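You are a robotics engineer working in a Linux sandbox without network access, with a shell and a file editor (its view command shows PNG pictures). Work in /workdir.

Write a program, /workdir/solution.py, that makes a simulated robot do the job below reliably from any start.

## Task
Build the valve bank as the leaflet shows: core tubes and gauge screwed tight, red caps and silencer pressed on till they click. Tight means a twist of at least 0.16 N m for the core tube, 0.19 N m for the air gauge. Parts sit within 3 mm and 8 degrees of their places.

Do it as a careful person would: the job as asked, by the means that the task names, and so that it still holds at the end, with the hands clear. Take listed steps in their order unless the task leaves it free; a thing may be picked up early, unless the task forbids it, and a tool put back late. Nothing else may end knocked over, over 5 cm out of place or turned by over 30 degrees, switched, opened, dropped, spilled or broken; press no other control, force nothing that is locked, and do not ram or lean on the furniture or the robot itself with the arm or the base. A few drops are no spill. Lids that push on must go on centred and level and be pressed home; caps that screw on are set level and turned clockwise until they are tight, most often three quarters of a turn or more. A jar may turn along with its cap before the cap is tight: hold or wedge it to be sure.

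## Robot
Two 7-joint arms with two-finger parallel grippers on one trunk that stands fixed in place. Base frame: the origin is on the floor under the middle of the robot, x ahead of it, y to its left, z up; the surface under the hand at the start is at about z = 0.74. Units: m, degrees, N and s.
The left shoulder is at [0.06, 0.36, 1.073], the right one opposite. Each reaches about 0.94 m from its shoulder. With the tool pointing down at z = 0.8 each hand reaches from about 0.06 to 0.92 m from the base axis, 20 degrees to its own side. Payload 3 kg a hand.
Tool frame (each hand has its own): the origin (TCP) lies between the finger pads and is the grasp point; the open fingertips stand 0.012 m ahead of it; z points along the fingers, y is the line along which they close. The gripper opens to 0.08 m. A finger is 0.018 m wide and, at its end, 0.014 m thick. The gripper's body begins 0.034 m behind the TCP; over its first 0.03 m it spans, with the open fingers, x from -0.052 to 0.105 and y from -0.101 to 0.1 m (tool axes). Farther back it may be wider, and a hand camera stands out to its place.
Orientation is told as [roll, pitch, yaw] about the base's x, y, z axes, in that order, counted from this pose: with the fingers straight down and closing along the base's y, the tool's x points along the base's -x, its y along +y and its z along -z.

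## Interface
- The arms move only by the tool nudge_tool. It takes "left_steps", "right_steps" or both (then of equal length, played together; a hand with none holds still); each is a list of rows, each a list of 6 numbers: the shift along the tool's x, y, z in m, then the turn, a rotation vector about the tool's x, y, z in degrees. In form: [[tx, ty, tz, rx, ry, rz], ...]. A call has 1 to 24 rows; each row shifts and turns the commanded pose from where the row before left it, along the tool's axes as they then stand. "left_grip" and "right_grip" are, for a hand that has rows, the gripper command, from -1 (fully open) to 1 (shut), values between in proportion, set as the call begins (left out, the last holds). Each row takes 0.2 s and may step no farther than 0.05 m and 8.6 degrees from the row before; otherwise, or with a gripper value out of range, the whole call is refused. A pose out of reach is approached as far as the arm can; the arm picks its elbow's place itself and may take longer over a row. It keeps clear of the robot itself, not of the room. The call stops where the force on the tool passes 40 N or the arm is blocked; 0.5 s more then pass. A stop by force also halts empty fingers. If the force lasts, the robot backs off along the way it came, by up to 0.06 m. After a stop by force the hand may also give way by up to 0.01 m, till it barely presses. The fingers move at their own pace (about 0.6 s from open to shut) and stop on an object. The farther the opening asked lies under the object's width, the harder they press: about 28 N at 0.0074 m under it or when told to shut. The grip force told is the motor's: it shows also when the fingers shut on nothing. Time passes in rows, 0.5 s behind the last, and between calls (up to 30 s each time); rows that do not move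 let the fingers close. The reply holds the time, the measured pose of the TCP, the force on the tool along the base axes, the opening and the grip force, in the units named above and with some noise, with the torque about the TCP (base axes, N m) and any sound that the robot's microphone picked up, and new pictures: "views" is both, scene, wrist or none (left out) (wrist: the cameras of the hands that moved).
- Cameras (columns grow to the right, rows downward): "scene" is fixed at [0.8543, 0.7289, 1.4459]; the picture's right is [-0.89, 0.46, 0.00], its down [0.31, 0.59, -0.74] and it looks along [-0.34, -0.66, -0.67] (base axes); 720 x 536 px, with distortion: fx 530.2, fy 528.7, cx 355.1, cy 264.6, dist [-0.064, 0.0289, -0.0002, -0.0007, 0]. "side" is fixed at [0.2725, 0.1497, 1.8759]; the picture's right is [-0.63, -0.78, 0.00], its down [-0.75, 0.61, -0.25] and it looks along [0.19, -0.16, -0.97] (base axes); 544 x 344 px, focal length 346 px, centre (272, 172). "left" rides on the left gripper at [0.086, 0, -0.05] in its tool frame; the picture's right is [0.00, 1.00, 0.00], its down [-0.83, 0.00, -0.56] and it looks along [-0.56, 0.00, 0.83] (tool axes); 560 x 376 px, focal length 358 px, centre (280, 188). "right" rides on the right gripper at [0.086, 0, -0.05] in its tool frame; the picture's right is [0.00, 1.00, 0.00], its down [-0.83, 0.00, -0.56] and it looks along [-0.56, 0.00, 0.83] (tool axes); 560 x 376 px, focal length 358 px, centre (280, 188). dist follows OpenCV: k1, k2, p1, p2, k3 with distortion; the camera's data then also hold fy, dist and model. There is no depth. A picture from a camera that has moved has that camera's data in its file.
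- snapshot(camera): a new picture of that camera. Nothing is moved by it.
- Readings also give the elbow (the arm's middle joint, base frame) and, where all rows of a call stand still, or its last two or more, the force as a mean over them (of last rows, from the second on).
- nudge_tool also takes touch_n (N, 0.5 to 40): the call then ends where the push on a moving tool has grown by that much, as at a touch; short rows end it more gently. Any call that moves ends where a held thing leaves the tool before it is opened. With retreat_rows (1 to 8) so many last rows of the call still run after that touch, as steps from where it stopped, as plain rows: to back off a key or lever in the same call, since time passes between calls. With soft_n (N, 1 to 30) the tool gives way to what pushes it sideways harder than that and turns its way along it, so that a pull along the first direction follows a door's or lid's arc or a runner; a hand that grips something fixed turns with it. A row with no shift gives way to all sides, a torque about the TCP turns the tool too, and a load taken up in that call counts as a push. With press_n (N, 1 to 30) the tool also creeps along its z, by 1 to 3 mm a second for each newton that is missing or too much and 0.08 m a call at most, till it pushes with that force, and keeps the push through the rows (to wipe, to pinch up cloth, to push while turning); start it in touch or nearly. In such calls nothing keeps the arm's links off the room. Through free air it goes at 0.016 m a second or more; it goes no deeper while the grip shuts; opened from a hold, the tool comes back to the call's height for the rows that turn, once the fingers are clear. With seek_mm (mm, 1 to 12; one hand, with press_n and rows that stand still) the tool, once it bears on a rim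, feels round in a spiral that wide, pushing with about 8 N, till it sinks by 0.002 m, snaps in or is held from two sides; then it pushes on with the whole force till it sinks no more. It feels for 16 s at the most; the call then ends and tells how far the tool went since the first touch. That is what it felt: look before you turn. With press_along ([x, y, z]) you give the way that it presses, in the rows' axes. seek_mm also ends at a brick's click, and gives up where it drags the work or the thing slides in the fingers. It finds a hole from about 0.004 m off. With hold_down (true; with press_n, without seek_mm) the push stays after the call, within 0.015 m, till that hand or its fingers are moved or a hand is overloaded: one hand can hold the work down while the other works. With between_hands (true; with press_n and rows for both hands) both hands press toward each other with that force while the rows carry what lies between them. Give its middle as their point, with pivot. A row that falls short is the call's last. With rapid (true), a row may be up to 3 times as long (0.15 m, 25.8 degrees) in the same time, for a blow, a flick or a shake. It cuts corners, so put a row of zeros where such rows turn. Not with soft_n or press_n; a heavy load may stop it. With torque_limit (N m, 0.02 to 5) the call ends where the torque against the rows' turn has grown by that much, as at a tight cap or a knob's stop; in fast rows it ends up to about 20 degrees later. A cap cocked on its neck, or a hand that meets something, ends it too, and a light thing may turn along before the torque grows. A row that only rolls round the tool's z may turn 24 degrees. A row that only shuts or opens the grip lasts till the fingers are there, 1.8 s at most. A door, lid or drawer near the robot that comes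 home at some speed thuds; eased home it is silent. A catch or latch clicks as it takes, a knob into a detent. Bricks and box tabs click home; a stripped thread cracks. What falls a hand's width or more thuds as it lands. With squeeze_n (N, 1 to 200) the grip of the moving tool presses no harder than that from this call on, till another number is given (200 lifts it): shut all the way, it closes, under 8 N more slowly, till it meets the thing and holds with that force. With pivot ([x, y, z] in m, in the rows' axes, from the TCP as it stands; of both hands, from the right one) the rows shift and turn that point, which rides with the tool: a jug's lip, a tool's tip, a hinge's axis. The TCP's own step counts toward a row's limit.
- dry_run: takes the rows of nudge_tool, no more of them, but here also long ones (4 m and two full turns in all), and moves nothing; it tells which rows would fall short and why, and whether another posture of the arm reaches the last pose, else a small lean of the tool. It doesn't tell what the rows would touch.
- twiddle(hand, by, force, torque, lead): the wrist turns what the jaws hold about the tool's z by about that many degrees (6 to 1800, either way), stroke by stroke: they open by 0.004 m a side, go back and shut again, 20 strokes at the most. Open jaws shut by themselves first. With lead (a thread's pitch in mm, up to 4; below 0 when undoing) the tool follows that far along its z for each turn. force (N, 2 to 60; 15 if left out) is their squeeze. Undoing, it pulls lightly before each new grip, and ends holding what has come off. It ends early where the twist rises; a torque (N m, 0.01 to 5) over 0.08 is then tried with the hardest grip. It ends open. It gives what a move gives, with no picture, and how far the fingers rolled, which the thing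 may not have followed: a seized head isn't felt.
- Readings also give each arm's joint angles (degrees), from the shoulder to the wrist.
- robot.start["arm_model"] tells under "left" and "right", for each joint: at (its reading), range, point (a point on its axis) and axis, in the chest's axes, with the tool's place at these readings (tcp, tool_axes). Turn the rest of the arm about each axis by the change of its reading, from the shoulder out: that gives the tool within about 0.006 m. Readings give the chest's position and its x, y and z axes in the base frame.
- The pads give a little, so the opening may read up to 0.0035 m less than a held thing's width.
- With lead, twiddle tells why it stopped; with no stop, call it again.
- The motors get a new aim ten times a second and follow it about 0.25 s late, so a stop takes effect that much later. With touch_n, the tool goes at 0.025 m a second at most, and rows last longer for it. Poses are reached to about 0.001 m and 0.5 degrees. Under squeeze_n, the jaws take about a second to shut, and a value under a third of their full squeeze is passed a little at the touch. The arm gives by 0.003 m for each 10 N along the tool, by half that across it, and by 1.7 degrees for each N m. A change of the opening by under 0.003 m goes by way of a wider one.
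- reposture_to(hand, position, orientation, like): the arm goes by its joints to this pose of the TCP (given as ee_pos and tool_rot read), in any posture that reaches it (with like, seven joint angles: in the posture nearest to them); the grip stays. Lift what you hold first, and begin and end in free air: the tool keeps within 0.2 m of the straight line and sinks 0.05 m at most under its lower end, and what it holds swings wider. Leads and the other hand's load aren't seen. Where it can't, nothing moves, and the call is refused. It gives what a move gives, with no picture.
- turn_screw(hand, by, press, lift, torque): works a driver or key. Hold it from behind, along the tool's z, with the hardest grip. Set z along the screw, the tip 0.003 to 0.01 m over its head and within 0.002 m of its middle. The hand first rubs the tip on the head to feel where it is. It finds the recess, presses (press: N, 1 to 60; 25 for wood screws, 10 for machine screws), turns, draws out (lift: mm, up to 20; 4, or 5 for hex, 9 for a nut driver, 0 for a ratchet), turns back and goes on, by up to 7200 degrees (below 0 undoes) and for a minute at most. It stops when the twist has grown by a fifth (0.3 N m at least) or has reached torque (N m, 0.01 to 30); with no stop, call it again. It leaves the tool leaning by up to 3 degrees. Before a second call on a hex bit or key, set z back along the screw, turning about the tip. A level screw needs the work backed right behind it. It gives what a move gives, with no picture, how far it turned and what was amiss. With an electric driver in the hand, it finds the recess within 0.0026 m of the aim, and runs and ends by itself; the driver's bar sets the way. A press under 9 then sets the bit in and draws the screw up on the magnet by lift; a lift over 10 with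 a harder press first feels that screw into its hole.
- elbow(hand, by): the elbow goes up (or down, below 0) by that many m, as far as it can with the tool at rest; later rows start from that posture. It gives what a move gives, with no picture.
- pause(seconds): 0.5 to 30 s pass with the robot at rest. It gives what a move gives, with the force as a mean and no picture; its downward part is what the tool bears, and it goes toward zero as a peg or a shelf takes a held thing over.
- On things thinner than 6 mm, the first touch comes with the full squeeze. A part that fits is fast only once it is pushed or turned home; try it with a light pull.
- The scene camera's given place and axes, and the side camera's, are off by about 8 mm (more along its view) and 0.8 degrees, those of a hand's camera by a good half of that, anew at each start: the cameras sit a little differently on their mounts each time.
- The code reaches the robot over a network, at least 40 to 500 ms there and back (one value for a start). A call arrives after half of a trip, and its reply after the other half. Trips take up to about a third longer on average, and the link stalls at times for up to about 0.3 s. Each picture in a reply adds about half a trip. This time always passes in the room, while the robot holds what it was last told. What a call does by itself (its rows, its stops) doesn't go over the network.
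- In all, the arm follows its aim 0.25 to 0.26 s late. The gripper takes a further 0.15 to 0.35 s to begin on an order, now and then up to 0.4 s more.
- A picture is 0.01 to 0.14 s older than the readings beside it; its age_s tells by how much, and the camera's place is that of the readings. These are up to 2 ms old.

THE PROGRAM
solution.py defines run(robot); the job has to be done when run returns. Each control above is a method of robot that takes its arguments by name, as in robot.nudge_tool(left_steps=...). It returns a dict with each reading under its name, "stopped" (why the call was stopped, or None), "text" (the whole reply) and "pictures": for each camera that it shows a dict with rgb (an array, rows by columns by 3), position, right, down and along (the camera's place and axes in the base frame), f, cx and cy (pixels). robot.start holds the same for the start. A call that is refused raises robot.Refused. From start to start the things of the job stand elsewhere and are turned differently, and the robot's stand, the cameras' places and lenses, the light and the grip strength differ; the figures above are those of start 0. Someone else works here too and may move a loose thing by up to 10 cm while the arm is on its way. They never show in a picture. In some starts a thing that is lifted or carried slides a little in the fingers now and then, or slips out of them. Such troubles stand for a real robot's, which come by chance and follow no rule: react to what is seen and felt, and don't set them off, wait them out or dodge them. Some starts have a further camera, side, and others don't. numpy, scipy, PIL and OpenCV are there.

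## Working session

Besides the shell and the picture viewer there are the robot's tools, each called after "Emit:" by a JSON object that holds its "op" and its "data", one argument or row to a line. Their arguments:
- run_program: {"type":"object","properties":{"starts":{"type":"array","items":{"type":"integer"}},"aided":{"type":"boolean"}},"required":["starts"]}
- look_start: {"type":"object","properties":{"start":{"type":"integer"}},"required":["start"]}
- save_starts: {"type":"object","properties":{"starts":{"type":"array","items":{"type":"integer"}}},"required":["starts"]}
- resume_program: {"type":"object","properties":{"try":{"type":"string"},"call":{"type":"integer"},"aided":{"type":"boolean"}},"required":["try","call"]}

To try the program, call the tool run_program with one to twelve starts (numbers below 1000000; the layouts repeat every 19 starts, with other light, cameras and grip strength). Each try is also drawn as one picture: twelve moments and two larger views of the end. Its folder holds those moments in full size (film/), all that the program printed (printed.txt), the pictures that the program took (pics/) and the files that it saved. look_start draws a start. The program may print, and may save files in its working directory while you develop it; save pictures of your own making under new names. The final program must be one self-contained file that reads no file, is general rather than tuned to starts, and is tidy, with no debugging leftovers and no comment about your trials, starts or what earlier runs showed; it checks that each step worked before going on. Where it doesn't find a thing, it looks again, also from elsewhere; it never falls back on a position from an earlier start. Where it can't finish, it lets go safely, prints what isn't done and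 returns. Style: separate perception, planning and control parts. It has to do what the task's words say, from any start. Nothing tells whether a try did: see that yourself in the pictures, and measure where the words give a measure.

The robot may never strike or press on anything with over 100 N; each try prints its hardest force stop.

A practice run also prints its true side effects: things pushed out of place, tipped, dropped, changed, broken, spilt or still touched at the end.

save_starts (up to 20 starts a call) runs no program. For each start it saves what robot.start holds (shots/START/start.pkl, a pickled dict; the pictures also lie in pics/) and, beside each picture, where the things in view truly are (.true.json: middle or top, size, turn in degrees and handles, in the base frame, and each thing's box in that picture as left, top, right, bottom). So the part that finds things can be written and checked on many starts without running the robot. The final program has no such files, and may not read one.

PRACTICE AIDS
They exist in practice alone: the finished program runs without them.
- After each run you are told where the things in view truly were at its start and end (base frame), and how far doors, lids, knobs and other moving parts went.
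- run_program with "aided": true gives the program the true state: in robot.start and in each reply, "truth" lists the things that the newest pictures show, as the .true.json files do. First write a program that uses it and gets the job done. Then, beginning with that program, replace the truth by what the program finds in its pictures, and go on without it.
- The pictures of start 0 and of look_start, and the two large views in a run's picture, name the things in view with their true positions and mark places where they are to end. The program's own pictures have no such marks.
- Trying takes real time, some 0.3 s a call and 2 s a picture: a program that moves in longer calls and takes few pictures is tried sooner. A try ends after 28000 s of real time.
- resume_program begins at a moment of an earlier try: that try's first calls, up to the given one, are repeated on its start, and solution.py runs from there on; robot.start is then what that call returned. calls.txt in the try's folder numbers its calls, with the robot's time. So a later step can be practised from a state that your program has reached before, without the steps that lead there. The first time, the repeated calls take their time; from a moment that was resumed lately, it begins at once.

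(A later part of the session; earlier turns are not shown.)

Emit:
{"op": "run_program", "data": {
  "starts": [140,141,142,143],
  "aided": true
}}

```text
start 140: the program ran to its end; ended at 3199 s after 1877 calls; force stops 0; side effects: none; picture: runs/017_start140/film.png
truly, at the start (base frame, m): valve plunger middle [0.504, -0.066, 0.759], turned 176.0 degrees; valve coil middle [0.736, 0.429, 0.757], turned 27.0 degrees; valve plunger middle [0.771, 0.092, 0.759], turned -96.0 degrees; valve coil middle [0.782, 0.25, 0.757], turned -38.0 degrees; valve plunger middle [0.773, -0.307, 0.759], turned 39.0 degrees; valve coil middle [0.795, -0.137, 0.757], turned -17.0 degrees; valve plunger middle [0.511, -0.366, 0.759], turned -101.0 degrees; valve coil middle [0.561, -0.557, 0.757], turned 114.0 degrees; core tube middle [0.465, 0.43, 0.767], turned -89.0 degrees; coil cap middle [0.788, -0.058, 0.747], turned 107.0 degrees; core tube middle [0.709, 0.206, 0.767], turned -88.0 degrees; coil cap middle [0.794, 0.045, 0.747], turned -165.0 degrees; core tube middle [0.539, -0.235, 0.767], turned 85.0 degrees; coil cap middle [0.925, -0.353, 0.747], turned -132.0 degrees; core tube middle [0.67, -0.432, 0.767], turned -133.0 degrees; coil cap middle [0.487, -0.468, 0.747], turned -97.0 degrees
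truly, at the end (base frame, m): valve coil middle [0.64, 0.02, 0.805], turned -90.0 degrees; valve coil middle [0.64, -0.04, 0.805], turned -90.0 degrees; valve coil middle [0.64, -0.1, 0.805], turned -90.0 degrees; valve coil middle [0.64, -0.16, 0.805], turned -90.0 degrees; coil cap middle [0.668, -0.045, 0.825], turned 143.0 degrees; coil cap middle [0.618, 0.02, 0.83], turned 145.0 degrees; coil cap middle [0.618, -0.04, 0.83], turned -101.0 degrees; core tube middle [0.618, -0.16, 0.803], turned 39.0 degrees; coil cap middle [0.618, -0.1, 0.83], turned -23.0 degrees; air gauge middle [0.618, -0.22, 0.788], turned -179.0 degrees; exhaust silencer middle [0.618, 0.08, 0.786], turned -151.0 degrees; plunger block middle [0.583, -0.39, 0.751], turned -90.0 degrees
Trying again: dropped on purpose.
Trying again: the left arm was held up: the pose is out of reach.
Trying again: dropped on purpose.
Trying again: dropped on purpose.
Trying again: dropped on purpose.
Trying again: dropped on purpose.
Trying again: dropped on purpose.
Trying again: dropped on purpose.
Trying again: dropped on purpose.
Trying again: the air gauge is not seen on its seat.
Trying again: dropped on purpose.
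Trying again: dropped on purpose.
Trying again: dropped on purpose.
Trying again: dropped on purpose.
Trying again: dropped on purpose.
Trying again: the cap is not where it was thought to be.
Trying again: dropped on purpose.
Trying again: the cap is not where it was thought to be.
Trying again: dropped on purpose.
The valve bank is built.

start 141: the program ran to its end; ended at 3744 s after 1995 calls; force stops 1, the hardest at 40 N; side effects: none; picture: runs/017_start141/film.png
truly, at the start (base frame, m): valve plunger middle [0.456, 0.057, 0.759], turned 90.0 degrees; valve coil middle [0.708, 0.409, 0.757], turned -112.0 degrees; valve plunger middle [0.688, 0.281, 0.759], turned -146.0 degrees; valve coil middle [0.407, 0.251, 0.757], turned 126.0 degrees; valve plunger middle [0.607, -0.04, 0.767], turned -46.0 degrees; valve coil middle [0.842, -0.363, 0.757], turned -106.0 degrees; valve plunger middle [0.484, 0.11, 0.759], turned 61.0 degrees; valve coil middle [0.386, -0.109, 0.757], turned -88.0 degrees; core tube middle [0.456, 0.378, 0.767], turned 40.0 degrees; coil cap middle [0.647, 0.345, 0.747], turned 103.0 degrees; core tube middle [0.694, 0.095, 0.767], turned 78.0 degrees; coil cap middle [0.625, 0.548, 0.747], turned 81.0 degrees; core tube middle [0.622, -0.298, 0.767], turned 39.0 degrees; coil cap middle [0.443, 0.005, 0.747], turned -165.0 degrees; core tube middle [0.474, -0.268, 0.767], turned 117.0 degrees; coil cap middle [0.72, 0.027, 0.747], turned 23.0 degrees
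truly, at the end (base frame, m): valve coil middle [0.59, 0.111, 0.805], turned -90.0 degrees; valve coil middle [0.59, 0.17, 0.805], turned -90.0 degrees; valve coil middle [0.59, -0.01, 0.805], turned -90.0 degrees; valve coil middle [0.59, 0.05, 0.805], turned -90.0 degrees; core tube middle [0.568, 0.17, 0.803], turned 149.0 degrees; coil cap middle [0.568, 0.05, 0.83], turned 162.0 degrees; core tube middle [0.568, 0.11, 0.803], turned -154.0 degrees; coil cap middle [0.568, 0.17, 0.83], turned 21.0 degrees; core tube middle [0.568, -0.01, 0.803], turned -141.0 degrees; coil cap middle [0.568, -0.01, 0.83], turned -153.0 degrees; core tube middle [0.568, 0.05, 0.803], turned 40.0 degrees; coil cap middle [0.568, 0.11, 0.83], turned 23.0 degrees; air gauge middle [0.568, -0.07, 0.788], turned -171.0 degrees; exhaust silencer middle [0.568, 0.23, 0.786], turned -75.0 degrees; plunger block middle [0.533, 0.4, 0.751], turned -90.0 degrees; plunger block middle [0.533, -0.24, 0.751], turned -90.0 degrees
Trying again: dropped on purpose.
Trying again: the plunger is not where it was thought to be.
Trying again: the right arm was held up: stopped in row 14 (right hand): the held thing left the tool; the commanded pose is now the measured one.
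Trying again: the fingers met something on their way to the plunger.
Trying again: dropped on purpose.
Trying again: the fingers have no room at the plunger.
Trying again: the plunger is not where it was thought to be.
Trying again: the left arm was held up: stopped in row 10 (left hand): the held thing left the tool; the commanded pose is now the measured one.
Trying again: dropped on purpose.
Trying again: the right arm was held up: the pose is out of reach.
Trying again: dropped on purpose.
Trying again: dropped on purpose.
Trying again: dropped on purpose.
Trying again: dropped on purpose.
Trying again: dropped on purpose.
Trying again: dropped on purpose.
Trying again: the left arm was held up: stopped in row 8 (left hand): the held thing left the tool; the commanded pose is now the measured one.
Trying again: dropped on purpose.
Trying again: dropped on purpose.
Trying again: dropped on purpose.
Trying again: dropped on purpose.
Trying again: dropped on purpose.
Trying again: dropped on purpose.
Trying again: dropped on purpose.
Trying again: dropped on purpose.
The valve bank is built.

start 142: the program ran to its end; ended at 3014 s after 1473 calls; force stops 0; side effects: none; picture: runs/017_start142/film.png
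truly, at the start (base frame, m): valve plunger middle [0.714, 0.431, 0.759], turned 51.0 degrees; valve coil middle [0.902, 0.514, 0.757], turned 53.0 degrees; valve plunger middle [0.763, 0.041, 0.759], turned -112.0 degrees; valve coil middle [0.694, 0.272, 0.757], turned 166.0 degrees; valve plunger middle [0.801, -0.476, 0.759], turned 43.0 degrees; valve coil middle [0.549, 0.062, 0.757], turned -90.0 degrees; valve plunger middle [0.834, -0.121, 0.759], turned -156.0 degrees; valve coil middle [0.604, -0.527, 0.757], turned -118.0 degrees; core tube middle [0.505, 0.277, 0.767], turned 158.0 degrees; coil cap middle [0.791, 0.208, 0.747], turned 141.0 degrees; core tube middle [0.809, 0.342, 0.767], turned 175.0 degrees; coil cap middle [0.787, 0.128, 0.747], turned 48.0 degrees; core tube middle [0.738, -0.3, 0.767], turned 65.0 degrees; coil cap middle [0.797, -0.417, 0.747], turned 166.0 degrees; core tube middle [0.801, -0.222, 0.767], turned 171.0 degrees; coil cap middle [0.495, -0.12, 0.747], turned 110.0 degrees
truly, at the end (base frame, m): valve coil middle [0.69, 0.07, 0.805], turned -90.0 degrees; valve coil middle [0.69, 0.01, 0.805], turned -90.0 degrees; valve coil middle [0.69, -0.049, 0.805], turned -90.0 degrees; valve plunger middle [0.698, -0.082, 0.794], turned -122.0 degrees; valve coil middle [0.69, -0.11, 0.805], turned -90.0 degrees; core tube middle [0.668, 0.01, 0.803], turned -57.0 degrees; coil cap middle [0.668, 0.07, 0.83], turned 109.0 degrees; core tube middle [0.668, 0.07, 0.803], turned -65.0 degrees; coil cap middle [0.668, 0.01, 0.83], turned 78.0 degrees; core tube middle [0.668, -0.11, 0.803], turned -98.0 degrees; coil cap middle [0.668, -0.11, 0.83], turned -134.0 degrees; coil cap middle [0.668, -0.05, 0.83], turned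 166.0 degrees; air gauge middle [0.668, -0.17, 0.788], turned 141.0 degrees; exhaust silencer middle [0.668, 0.13, 0.786], turned -2.0 degrees; plunger block middle [0.633, -0.34, 0.751], turned -90.0 degrees
Trying again: dropped on purpose.
Trying again: dropped on purpose.
Trying again: dropped on purpose.
Trying again: dropped on purpose.
Trying again: dropped on purpose.
Trying again: the left arm was held up: the pose is out of reach.
Trying again: dropped on purpose.
Trying again: dropped on purpose.
Trying again: dropped on purpose.
Trying again: dropped on purpose.
Trying again: dropped on purpose.
Trying again: the coil is not where it was thought to be.
Trying again: dropped on purpose.
Trying again: dropped on purpose.
Trying again: dropped on purpose.
Trying again: dropped on purpose.
Trying again: dropped on purpose.
The valve bank is built.

start 143: the program ran to its end; ended at 2965 s after 1629 calls; force stops 0; side effects: none; picture: runs/017_start143/film.png
truly, at the start (base frame, m): valve plunger middle [0.798, 0.086, 0.759], turned -132.0 degrees; valve coil middle [0.792, -0.003, 0.757], turned -155.0 degrees; valve plunger middle [0.615, 0.513, 0.759], turned -25.0 degrees; valve coil middle [0.777, 0.44, 0.757], turned 163.0 degrees; valve plunger middle [0.857, -0.404, 0.759], turned 12.0 degrees; valve coil middle [0.786, -0.106, 0.757], turned 16.0 degrees; valve plunger middle [0.876, -0.233, 0.759], turned -41.0 degrees; valve coil middle [0.584, -0.173, 0.757], turned 171.0 degrees; core tube middle [0.737, 0.568, 0.767], turned -172.0 degrees; coil cap middle [0.734, 0.268, 0.747], turned 124.0 degrees; core tube middle [0.816, 0.254, 0.767], turned -170.0 degrees; coil cap middle [0.837, 0.155, 0.747], turned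 59.0 degrees; core tube middle [0.66, -0.37, 0.767], turned -127.0 degrees; coil cap middle [0.861, -0.276, 0.747], turned -38.0 degrees; core tube middle [0.676, -0.251, 0.767], turned -49.0 degrees; coil cap middle [0.623, -0.316, 0.747], turned 66.0 degrees
truly, at the end (base frame, m): valve coil middle [0.69, 0.06, 0.805], turned -90.0 degrees; valve coil middle [0.69, 0.12, 0.805], turned -89.0 degrees; valve coil middle [0.69, 0.0, 0.805], turned -90.0 degrees; valve coil middle [0.69, -0.06, 0.805], turned -90.0 degrees; core tube middle [0.668, 0.12, 0.803], turned -100.0 degrees; coil cap middle [0.668, 0.12, 0.83], turned 84.0 degrees; coil cap middle [0.668, 0.06, 0.83], turned 166.0 degrees; coil cap middle [0.668, -0.06, 0.83], turned -36.0 degrees; coil cap middle [0.668, 0.0, 0.83], turned -58.0 degrees; air gauge middle [0.668, -0.12, 0.788], turned 37.0 degrees; exhaust silencer middle [0.668, 0.18, 0.786], turned 104.0 degrees; plunger block middle [0.633, 0.35, 0.751], turned -90.0 degrees
Trying again: dropped on purpose.
Trying again: dropped on purpose.
Trying again: dropped on purpose.
Trying again: the fingers have no room at the plunger.
Trying again: the right arm was held up: the pose is out of reach.
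Trying again: dropped on purpose.
Trying again: dropped on purpose.
Trying again: dropped on purpose.
Trying again: dropped on purpose.
Trying again: dropped on purpose.
Trying again: dropped on purpose.
Trying again: dropped on purpose.
Trying again: dropped on purpose.
Trying again: dropped on purpose.
Trying again: dropped on purpose.
Trying again: the cap is not where it was thought to be.
Trying again: dropped on purpose.
Trying again: dropped on purpose.
Trying again: dropped on purpose.
Trying again: dropped on purpose.
The valve bank is built.
```

```bash
cd /workdir; grep -H -E "LOST|LEANT|STOP|CRASH|Traceback|UNWIND|TAMP|RECONS|END|SLID|MISSING|LOW" runs/017_*/log.txt | sed 's/runs.017_start//; s/.log.txt//' | cut -c1-220; cat dev/p.sh dev/dl.py
```

```text
140: 602 #343   UNWIND left 
140:1520 #866   check v110 air gauge MISSING share 0.97 broad 0.47 col 0.47 edge 0.23 TRUE d=(-0.2 -0.1 3.8) tilt 0 yaw -174.0
140:2846 #1638   UNWIND left 
140:2849 #1640   UNWIND right 
140:2859 #1650   RECONSIDERED cap 
140:3045 #1758 LOST cap harness [] ['m(50 25 85) tilt 0 yaw 143.0']
140:3200 #1845 END cpu 519 MB 327 clicks 4
141: 416 #205   STOP stopped in row 14 (right hand): the held thing left the tool; the commanded pose is now the measured one
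141: 501 #240   STOP stopped in row 12 (left hand): the force on the tool passed its limit at 40 N (the readings are from after the stop); the commanded pose is now the measured one
141: 944 #445   STOP stopped in row 10 (left hand): the held thing left the tool; the commanded pose is now the measured one
141:2668 #1363   STOP stopped in row 8 (left hand): the held thing left the tool; the commanded pose is now the measured one
141:3455 #1804   UNWIND left 
141:3744 #1961 END cpu 609 MB 332 clicks 5
142:1003 #386   UNWIND left 
142:1006 #388   UNWIND right 
142:1277 #472   RECONSIDERED plunger cpu 268
142:1277 #472 LOST plunger harness [] ['m(34 34 53) tilt 17 yaw -154.0', 'm(30 -62 54) tilt 39 yaw -122.0']
142:1562 #626   UNWIND left 
142:3014 #1441 END cpu 1114 MB 335 clicks 5
143:2965 #1595 END cpu 443 MB 341 clicks 5
sed -n "$2p" /workdir/runs/$1/log.txt | grep -v -E "^ *[0-9]+ #[0-9]+   (push|in foot|hand v[0-9]+  s|run_down|tighten|ABORTED|UNWIND|TROUBLE in [a-z_]+ dropped)" | sed -E 's/ #[0-9]+//; s/ +/ /g; s/(inspect.*lacks \[[^]]*\]).*/\1/; s/the commanded pose.*//' | cut -c1-${W:-165}; echo
import sys,re
# one line for each drop that did not go smoothly
for run in sys.argv[1:]:
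    L=open(f'/workdir/runs/{run}/log.txt').read().split('\n'); print('==',run,[l for l in L if 'END' in l or 'Error' in l])
    idx=[i for i,l in enumerate(L) if ' DROP ' in l]+[len(L)]; ok=[]
    for a,b in zip(idx,idx[1:]):
        seg=L[a:b]; m=re.search(r"DROP (.*) row.*?(\[.*\])",L[a]); land=re.sub(r" yaw [-\d.]+|['\[\]m]",'',m[2])
        tr=[l.split('TROUBLE in ')[1][:22] for l in seg[1:] if 'TROUBLE' in l]; flags=[w for w in('LOST','NO MOVE','comb','STOP','LEANT') if any(w in l for l in seg)]
        if tr or flags: print(f'  L{a+1}',m[1],land,'|',len(tr),'tr',flags)
        else: ok.append(m[1][:4]+':'+(re.findall(r'tilt (\d+)',land) or ['?'])[0])
    print('  ok',' '.join(ok))
```

```bash
cd /workdir && python dev/dl.py 017_start14[0-3] 2>/dev/null || python dev/dl.py 017_start140 017_start141 017_start142 017_start143; python dev/dl.py 017_start140 017_start141 017_start142 017_start143 | cut -c1-200
```

```text
== 017_start140 ['3200 #1845 END cpu 519 MB 327 clicks 4']
  L5 plunger (-18 -81 42) tilt 90 | 1 tr []
  L23 plunger (149 -229 6) tilt 90 | 1 tr []
  L39 plunger (-130 -51 6) tilt 90 | 1 tr []
  L57 plunger (22 46 42) tilt 90 | 1 tr ['comb']
  L75 core tube (49 -349 27) tilt 0 | 1 tr []
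  L88 core tube (124 180 12) tilt 101 | 1 tr []
  L105 core tube (-90 361 12) tilt 101 | 1 tr []
  L132 air gauge (292 -323 20) tilt 0 | 2 tr []
  L156 coil (-54 -459 17) tilt 0 | 1 tr []
  L170 coil (95 164 38) tilt 90 | 1 tr []
  L190 coil (117 -49 17) tilt 0 | 1 tr []
  L207 cap (-88 -195 7) tilt 0 | 1 tr []
  L221 cap (50 25 85) tilt 0 | 2 tr ['comb']
  L252 cap (136 -151 7) tilt 0, (50 25 85) tilt 0 | 2 tr ['LOST', 'NO MOVE', 'comb']
  L284 silencer (-68 253 8) tilt 92 | 1 tr []
  ok 
== 017_start141 ['3744 #1961 END cpu 609 MB 332 clicks 5']
  L6 plunger (-95 -25 6) tilt 90 | 4 tr ['comb', 'STOP']
  L54 plunger (144 113 6) tilt 90 | 4 tr ['comb', 'STOP']
  L107 plunger (-60 -59 6) tilt 90 | 2 tr []
  L139 plunger (-113 114 6) tilt 90 | 1 tr []
  L160 core tube (48 -359 27) tilt 0 | 1 tr []
  L174 core tube (-138 -289 12) tilt 101 | 1 tr []
  L191 core tube (85 19 27) tilt 0 | 1 tr []
  L204 core tube (-153 -50 12) tilt 101 | 1 tr []
  L229 coil (132 315 17) tilt 0 | 2 tr ['STOP']
  L253 coil (-83 -110 17) tilt 0 | 1 tr []
  L265 coil (-137 -20 17) tilt 0 | 1 tr []
  L278 coil (179 -309 17) tilt 0 | 1 tr []
  L291 cap (66 224 7) tilt 0 | 1 tr []
  L305 cap (84 20 7) tilt 0 | 1 tr []
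  L319 cap (153 -54 7) tilt 0 | 1 tr []
  L347 cap (-83 -35 7) tilt 0 | 1 tr []
  L361 silencer (-75 96 8) tilt 92 | 1 tr []
  ok 
== 017_start142 ['3014 #1441 END cpu 1114 MB 335 clicks 5']
  L5 plunger (24 292 49) tilt 0 | 1 tr []
  L17 plunger (34 34 53) tilt 17 | 1 tr ['comb']
  L31 plunger (34 34 53) tilt 17, (30 -62 54) tilt 39 | 1 tr ['LOST', 'NO MOVE', 'comb']
  L46 core tube (45 -214 27) tilt 0 | 1 tr []
  L60 core tube (205 -186 12) tilt 101 | 1 tr []
  L84 core tube (-138 250 27) tilt 0 | 1 tr []
  L97 core tube (-136 -5 27) tilt 0 | 1 tr []
  L110 air gauge (19 -321 19) tilt 0 | 1 tr []
  L123 coil (-51 -469 17) tilt 0 | 1 tr []
  L143 coil (-61 10 30) tilt 90 | 2 tr []
  L167 coil (97 396 17) tilt 0 | 1 tr []
  L181 cap (114 217 7) tilt 0 | 1 tr []
  L195 cap (80 -275 7) tilt 0 | 1 tr []
  L216 cap (-121 -80 7) tilt 0 | 1 tr []
  L229 silencer (10 207 8) tilt 92 | 1 tr []
  ok 
== 017_start143 ['2965 #1595 END cpu 443 MB 341 clicks 5']
  L5 plunger (-31 336 41) tilt 0 | 1 tr []
  L22 plunger (173 -417 6) tilt 90 | 1 tr []
  L38 plunger (212 -293 6) tilt 90 | 2 tr []
  L73 core tube (-58 -219 24) tilt 141 | 1 tr []
  L94 core tube (69 539 27) tilt 0 | 1 tr []
  L107 core tube (-69 56 12) tilt 101 | 1 tr []
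  L128 core tube (100 259 12) tilt 101 | 1 tr []
  L149 air gauge (-117 -63 19) tilt 180 | 1 tr []
  L168 coil (81 276 17) tilt 0 | 1 tr []
  L181 coil (-83 -148 17) tilt 0 | 1 tr []
  L195 coil (-163 -19 17) tilt 0 | 1 tr []
  L208 coil (109 -123 17) tilt 0 | 1 tr []
  L221 cap (-200 -356 12) tilt 90 | 2 tr ['comb']
  L245 cap (-200 -29 7) tilt 0 | 1 tr []
  L259 cap (121 -243 7) tilt 0 | 1 tr []
  L273 cap (215 159 7) tilt 180 | 1 tr []
  L295 silencer (11 324 22) tilt 0 | 1 tr []
  ok 
== 017_start140 ['3200 #1845 END cpu 519 MB 327 clicks 4']
  L5 plunger (-18 -81 42) tilt 90 | 1 tr []
  L23 plunger (149 -229 6) tilt 90 | 1 tr []
  L39 plunger (-130 -51 6) tilt 90 | 1 tr []
  L57 plunger (22 46 42) tilt 90 | 1 tr ['comb']
  L75 core tube (49 -349 27) tilt 0 | 1 tr []
  L88 core tube (124 180 12) tilt 101 | 1 tr []
  L105 core tube (-90 361 12) tilt 101 | 1 tr []
  L132 air gauge (292 -323 20) tilt 0 | 2 tr []
  L156 coil (-54 -459 17) tilt 0 | 1 tr []
  L170 coil (95 164 38) tilt 90 | 1 tr []
  L190 coil (117 -49 17) tilt 0 | 1 tr []
  L207 cap (-88 -195 7) tilt 0 | 1 tr []
  L221 cap (50 25 85) tilt 0 | 2 tr ['comb']
  L252 cap (136 -151 7) tilt 0, (50 25 85) tilt 0 | 2 tr ['LOST', 'NO MOVE', 'comb']
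  L284 silencer (-68 253 8) tilt 92 | 1 tr []
  ok 
== 017_start141 ['3744 #1961 END cpu 609 MB 332 clicks 5']
  L6 plunger (-95 -25 6) tilt 90 | 4 tr ['comb', 'STOP']
  L54 plunger (144 113 6) tilt 90 | 4 tr ['comb', 'STOP']
  L107 plunger (-60 -59 6) tilt 90 | 2 tr []
  L139 plunger (-113 114 6) tilt 90 | 1 tr []
  L160 core tube (48 -359 27) tilt 0 | 1 tr []
  L174 core tube (-138 -289 12) tilt 101 | 1 tr []
  L191 core tube (85 19 27) tilt 0 | 1 tr []
  L204 core tube (-153 -50 12) tilt 101 | 1 tr []
  L229 coil (132 315 17) tilt 0 | 2 tr ['STOP']
  L253 coil (-83 -110 17) tilt 0 | 1 tr []
  L265 coil (-137 -20 17) tilt 0 | 1 tr []
  L278 coil (179 -309 17) tilt 0 | 1 tr []
  L291 cap (66 224 7) tilt 0 | 1 tr []
  L305 cap (84 20 7) tilt 0 | 1 tr []
  L319 cap (153 -54 7) tilt 0 | 1 tr []
  L347 cap (-83 -35 7) tilt 0 | 1 tr []
  L361 silencer (-75 96 8) tilt 92 | 1 tr []
  ok 
== 017_start142 ['3014 #1441 END cpu 1114 MB 335 clicks 5']
  L5 plunger (24 292 49) tilt 0 | 1 tr []
  L17 plunger (34 34 53) tilt 17 | 1 tr ['comb']
  L31 plunger (34 34 53) tilt 17, (30 -62 54) tilt 39 | 1 tr ['LOST', 'NO MOVE', 'comb']
  L46 core tube (45 -214 27) tilt 0 | 1 tr []
  L60 core tube (205 -186 12) tilt 101 | 1 tr []
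  L84 core tube (-138 250 27) tilt 0 | 1 tr []
  L97 core tube (-136 -5 27) tilt 0 | 1 tr []
  L110 air gauge (19 -321 19) tilt 0 | 1 tr []
  L123 coil (-51 -469 17) tilt 0 | 1 tr []
  L143 coil (-61 10 30) tilt 90 | 2 tr []
  L167 coil (97 396 17) tilt 0 | 1 tr []
  L181 cap (114 217 7) tilt 0 | 1 tr []
  L195 cap (80 -275 7) tilt 0 | 1 tr []
  L216 cap (-121 -80 7) tilt 0 | 1 tr []
  L229 silencer (10 207 8) tilt 92 | 1 tr []
  ok 
== 017_start143 ['2965 #1595 END cpu 443 MB 341 clicks 5']
  L5 plunger (-31 336 41) tilt 0 | 1 tr []
  L22 plunger (173 -417 6) tilt 90 | 1 tr []
  L38 plunger (212 -293 6) tilt 90 | 2 tr []
  L73 core tube (-58 -219 24) tilt 141 | 1 tr []
  L94 core tube (69 539 27) tilt 0 | 1 tr []
  L107 core tube (-69 56 12) tilt 101 | 1 tr []
  L128 core tube (100 259 12) tilt 101 | 1 tr []
  L149 air gauge (-117 -63 19) tilt 180 | 1 tr []
  L168 coil (81 276 17) tilt 0 | 1 tr []
  L181 coil (-83 -148 17) tilt 0 | 1 tr []
  L195 coil (-163 -19 17) tilt 0 | 1 tr []
  L208 coil (109 -123 17) tilt 0 | 1 tr []
  L221 cap (-200 -356 12) tilt 90 | 2 tr ['comb']
  L245 cap (-200 -29 7) tilt 0 | 1 tr []
  L259 cap (121 -243 7) tilt 0 | 1 tr []
  L273 cap (215 159 7) tilt 180 | 1 tr []
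  L295 silencer (11 324 22) tilt 0 | 1 tr []
  ok 
```

```bash
cd /workdir && sed -i 's/if .TROUBLE. in l\]/if "TROUBLE" in l and "on purpose" not in l]/' dev/dl.py; W=200 sh dev/p.sh 017_start141 6,106; for r in 140 141 142 143; do grep -B1 -h "out of reach" runs/017_start$r/log.txt | cut -c1-190; done
```

```text
 184 DROP plunger row 7 of 11 hand m(-0 29 97) ['m(-95 -25 6) tilt 90 yaw 38.0']
 209 inspect (0.568 0.109) v[29, 30, 31] lacks ['plunger']
 209 comb ['plunger'] ['near'] cpu 25 []
 252 NEW plunger(0.4729 0.0551 0.7458) t90 s0.79 TRUE d=(0.1 -0.1 0.2) tilt 90 yaw 38.0
 273 MOVE plunger(0.4729 0.0551 0.7458) t90 s0.79 right [0.480 0.046 0.753 y128 p0] o0.028 -> [0.380 -0.006 0.753 y150 p0] TABLE c-5.5 cpu 15
 280 aim v35 corr (-0.1 -0.1) s0.64 TRUE d=(0.3 0.1 0.2) tilt 90 yaw 38.0
 296 set plunger(0.3705 -0.0011 0.7458) t89 s0.64 TRUE d=(0.5 2.1 0.2) tilt 90 yaw 60.0 
 313 inspect (0.370 -0.001) v[36, 37, 38] lacks []
 313 MOVE plunger(0.3713 0.0010 0.7458) t89 s0.63 right [0.392 -0.010 0.756 y151 p-22] o0.028 -> [0.360 0.000 0.782 y180 p68] TABLE c12.5 
 325 GONE plunger(0.3713 0.0010 0.7458) t89 s0.63 
 325 aim v39 corr (0.0 0.0) plunger(0.3713 0.0010 0.7458) t89 s0.63 TRUE d=(73.7 -44.0 0.2) tilt 90 yaw 60.0
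 325 TROUBLE in aim the plunger is not where it was thought to be
 343 NEW plunger(0.4456 -0.0426 0.7458) t90 s0.67 TRUE d=(-0.6 -0.4 0.2) tilt 90 yaw 60.0
 343 inspect (0.432 -0.032) v[40, 41, 42] lacks []
 343 MOVE plunger(0.4456 -0.0426 0.7458) t90 s0.67 right [0.455 -0.048 0.753 y151 p0] o0.028 -> [0.380 -0.006 0.753 y150 p0] TABLE c-3.3 cpu 15
 363 aim v43 corr (-0.1 -0.2) s0.63 TRUE d=(-0.6 -0.4 0.2) tilt 90 yaw 60.0
 379 set plunger(0.3707 -0.0002 0.7458) t89 s0.63 TRUE d=(0.3 0.2 0.2) tilt 90 yaw 60.0 
 396 inspect (0.371 -0.000) v[44, 45, 46] lacks []
 396 MOVE plunger(0.3707 0.0002 0.7458) t89 s0.61 right [0.388 -0.009 0.756 y150 p-22] o0.028 -> [0.360 0.000 0.778 y180 p68] TABLE c10.7 
 407 aim v47 corr (1.4 -1.0) s0.56 TRUE d=(-1.4 0.3 0.2) tilt 90 yaw 60.0
 416 HEARD ['heard: thud']
 416 STOP stopped in row 14 (right hand): the held thing left the tool; 
 419 TROUBLE in carry the right arm was held up: stopped in row 14 (right hand): the held thing left the tool; 
 439 NEW plunger(0.3159 0.0346 0.7458) t90 s0.64 TRUE d=(-0.9 0.4 0.2) tilt 90 yaw -121.0
 439 inspect (0.356 -0.014) v[48, 49, 50] lacks []
 480 inspect (0.316 0.035) v[51, 52, 53] lacks []
 491 MOVE plunger(0.3155 0.0348 0.7458) t90 s0.77 left [0.304 0.042 0.756 y-32 p-22] o0.028 -> [0.360 0.000 0.773 y180 p65] TABLE c6.1 
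 500 aim v54 corr (-0.2 -1.4) s0.69 TRUE d=(-0.5 1.2 0.2) tilt 90 yaw -121.0
 501 STOP stopped in row 12 (left hand): the force on the tool passed its limit at 40 N (the readings are from after the stop); 
 504 TROUBLE in take the fingers met something on their way to the plunger
 523 inspect (0.283 0.054) v[55, 56, 57] lacks []
 523 MOVE plunger(0.3155 0.0349 0.7458) t90 s0.83 left [0.299 0.045 0.756 y-32 p-22] o0.028 -> [0.360 0.000 0.778 y180 p68] TABLE c7.3 
 535 aim v58 corr (0.1 -1.2) s0.69 TRUE d=(-0.7 1.1 0.2) tilt 90 yaw -121.0
 563 set plunger(0.3703 -0.0001 0.7588) t0 s0.69 TRUE d=(-0.3 0.1 0.2) tilt 0 yaw 166.0 
 594 inspect (0.370 -0.000) v[59, 60, 61] lacks []
 594 MOVE plunger(0.4558 0.0560 0.7588) t0 s0.75 right [0.456 0.056 0.776 y90 p0] o0.028 -> [0.568 0.110 0.804 y90 p0] seat c-4.9 
 604 aim v62 corr (-0.2 -0.8) s0.63 TRUE d=(-0.6 1.8 0.2) tilt 0 yaw 91.0
 632 check v64 plunger share 0.50 broad 0.80 col 1.00 edge 0.30 TRUE d=(-0.1 -0.1 0.2) tilt 0 yaw 91.0
 640 MOVE plunger(0.6878 0.2808 0.7588) t0 s0.85 left [0.688 0.281 0.776 y-50 p0] o0.028 -> [0.568 0.170 0.804 y-60 p0] seat c-4.3 
 644 aim v65 corr (0.0 1.1) s0.93 TRUE d=(0.2 -0.9 0.2) tilt 0 yaw -146.0
 659 DROP plunger row 6 of 15 hand m(34 121 119) ['m(144 113 6) tilt 90 yaw -26.0']
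 676 NEW plunger(0.7119 0.1933 0.7458) t90 s0.75 TRUE d=(0.1 -0.3 0.2) tilt 90 yaw -26.0
 676 inspect (0.603 0.203) v[66, 67, 68] lacks []
 676 MOVE plunger(0.7119 0.1933 0.7458) t90 s0.75 left [0.712 0.194 0.756 y-135 p0] o0.035 -> [0.410 0.100 0.756 y-75 p0] ROUGH c5.1 cpu 9
 696 aim v69 corr (0.0 0.0) plunger(0.7119 0.1933 0.7458) t90 s0.67 TRUE d=(0.1 -0.3 0.2) tilt 90 yaw -26.0
 696 TROUBLE in aim the fingers have no room at the plunger
 713 inspect (0.712 0.193) v[70, 71, 72] lacks []
 713 MOVE plunger(0.7121 0.1931 0.7458) t90 s0.81 left [0.716 0.204 0.758 y-135 p0] o0.033 -> [0.403 0.108 0.758 y-75 p0] ROUGH c7.9 cpu 8
 726 GONE plunger(0.7121 0.1931 0.7458) t90 s0.81 
 726 aim v73 corr (0.0 0.0) plunger(0.7121 0.1931 0.7458) t90 s0.81 TRUE d=(-0.1 -0.1 0.2) tilt 90 yaw -26.0
 726 TROUBLE in aim the plunger is not where it was thought to be
 744 NEW plunger(0.7121 0.1933 0.7458) t90 s0.78 TRUE d=(-0.1 -0.3 0.2) tilt 90 yaw -26.0
 744 inspect (0.698 0.223) v[74, 75, 76] lacks []
 744 MOVE plunger(0.7121 0.1933 0.7458) t90 s0.78 left [0.722 0.210 0.756 y-135 p20] o0.028 -> [0.400 0.117 0.756 y-75 p20] ROUGH c8.0 cpu 10
 760 aim v77 corr (-0.1 -0.2) s0.89 TRUE d=(0.3 -0.3 0.2) tilt 90 yaw -26.0
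 779 set plunger(0.4101 0.1000 0.7458) t89 s0.89 TRUE d=(-40.1 -100.0 13.2) tilt 0 yaw 166.0 
 795 GONE plunger(0.4101 0.1000 0.7458) t89 s0.89 
 795 NEW silencer(0.3986 0.1233 0.7615) t0 s0.80 
 795 inspect (0.410 0.100) v[78, 79, 80] lacks ['plunger']
 795 comb ['plunger'] ['near'] cpu 0 []
 816 NEW plunger(0.7121 0.1926 0.7458) t90 s0.60 TRUE d=(-0.1 0.4 0.2) tilt 90 yaw -26.0
 838 GONE silencer(0.7243 0.2162 0.7615) t0 s0.79 
 838 inspect (0.712 0.193) v[84, 85, 86] lacks []
 838 MOVE plunger(0.7121 0.1935 0.7458) t90 s0.88 left [0.712 0.194 0.756 y0 p20] o0.053 -> [0.470 -0.060 0.756 y-120 p20] ROUGH c5.7 cpu 8
 861 aim v87 corr (-0.2 -0.2) s1.05 TRUE d=(0.1 -0.3 0.2) tilt 90 yaw -26.0
 882 set plunger(0.4706 -0.0595 0.7458) t90 s1.05 TRUE d=(0.4 0.5 0.2) tilt 90 yaw -146.0 
 911 inspect (0.471 -0.059) v[88, 89, 90] lacks []
 924 MOVE plunger(0.4716 -0.0595 0.7458) t90 s0.67 left [0.464 -0.048 0.756 y-57 p-22] o0.028 -> [0.380 0.060 0.773 y180 p65] TABLE c0.4 cpu 10
 937 aim v91 corr (-0.5 -0.8) s0.68 TRUE d=(-0.2 1.2 0.2) tilt 90 yaw -146.0
 944 STOP stopped in row 10 (left hand): the held thing left the tool; 
 951 TROUBLE in carry the left arm was held up: stopped in row 10 (left hand): the held thing left the tool; 
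 980 NEW plunger(0.4404 -0.0499 0.7458) t90 s0.68 TRUE d=(-0.4 -0.1 0.2) tilt 90 yaw 168.0
 980 inspect (0.452 -0.022) v[92, 93, 94] lacks []
 980 MOVE plunger(0.4404 -0.0499 0.7458) t90 s0.68 right [0.438 -0.061 0.753 y78 p0] o0.028 -> [0.396 0.050 0.753 y120 p0] TABLE c-3.2 cpu 6
 995 aim v95 corr (0.1 -0.0) s0.79 TRUE d=(-0.4 -0.1 0.2) tilt 90 yaw 168.0
1010 set plunger(0.3896 0.0597 0.7458) t90 s0.79 TRUE d=(2.4 1.3 0.2) tilt 90 yaw -150.0 
1041 inspect (0.390 0.060) v[96, 97, 98] lacks []
1055 MOVE plunger(0.3920 0.0608 0.7458) t90 s0.83 right [0.402 0.044 0.756 y121 p-22] o0.028 -> [0.380 0.060 0.778 y180 p68] TABLE c8.2 
1063 aim v99 corr (-1.1 -0.7) s0.56 TRUE d=(0.4 0.5 0.2) tilt 90 yaw -150.0
1082 set plunger(0.3907 0.0615 0.7588) t0 s0.56 TRUE d=(0.3 -0.5 0.2) tilt 0 yaw -80.0 
1119 inspect (0.391 0.061) v[100, 101, 102] lacks []
1136 MOVE plunger(0.6076 -0.0393 0.7668) t0 s0.54 right [0.608 -0.039 0.790 y60 p0] o0.028 -> [0.568 -0.010 0.810 y75 p0] seat c-0.4 
1141 aim v103 corr (-0.2 -1.9) s0.79 TRUE d=(-0.4 1.2 0.2) tilt 0 yaw -46.0
1163 check v105 plunger share 0.52 broad 1.08 col 1.00 edge 0.58 TRUE d=(-0.3 0.9 0.2) tilt 0 yaw -31.0
1168 MOVE plunger(0.3699 -0.0001 0.7588) t0 s0.90 left [0.370 -0.000 0.776 y-90 p0] o0.028 -> [0.568 0.050 0.804 y-75 p0] seat c0.0 
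1176 aim v106 corr (0.0 -0.0) s0.82 TRUE d=(0.1 0.1 0.2) tilt 0 yaw 166.0

1296 #604   aim v114 corr (-1.0 -0.0) s0.61 TRUE d=(0.0 0.3 0.2) tilt 90 yaw -180.0
1312 #612   TROUBLE in carry the right arm was held up: the pose is out of reach
```

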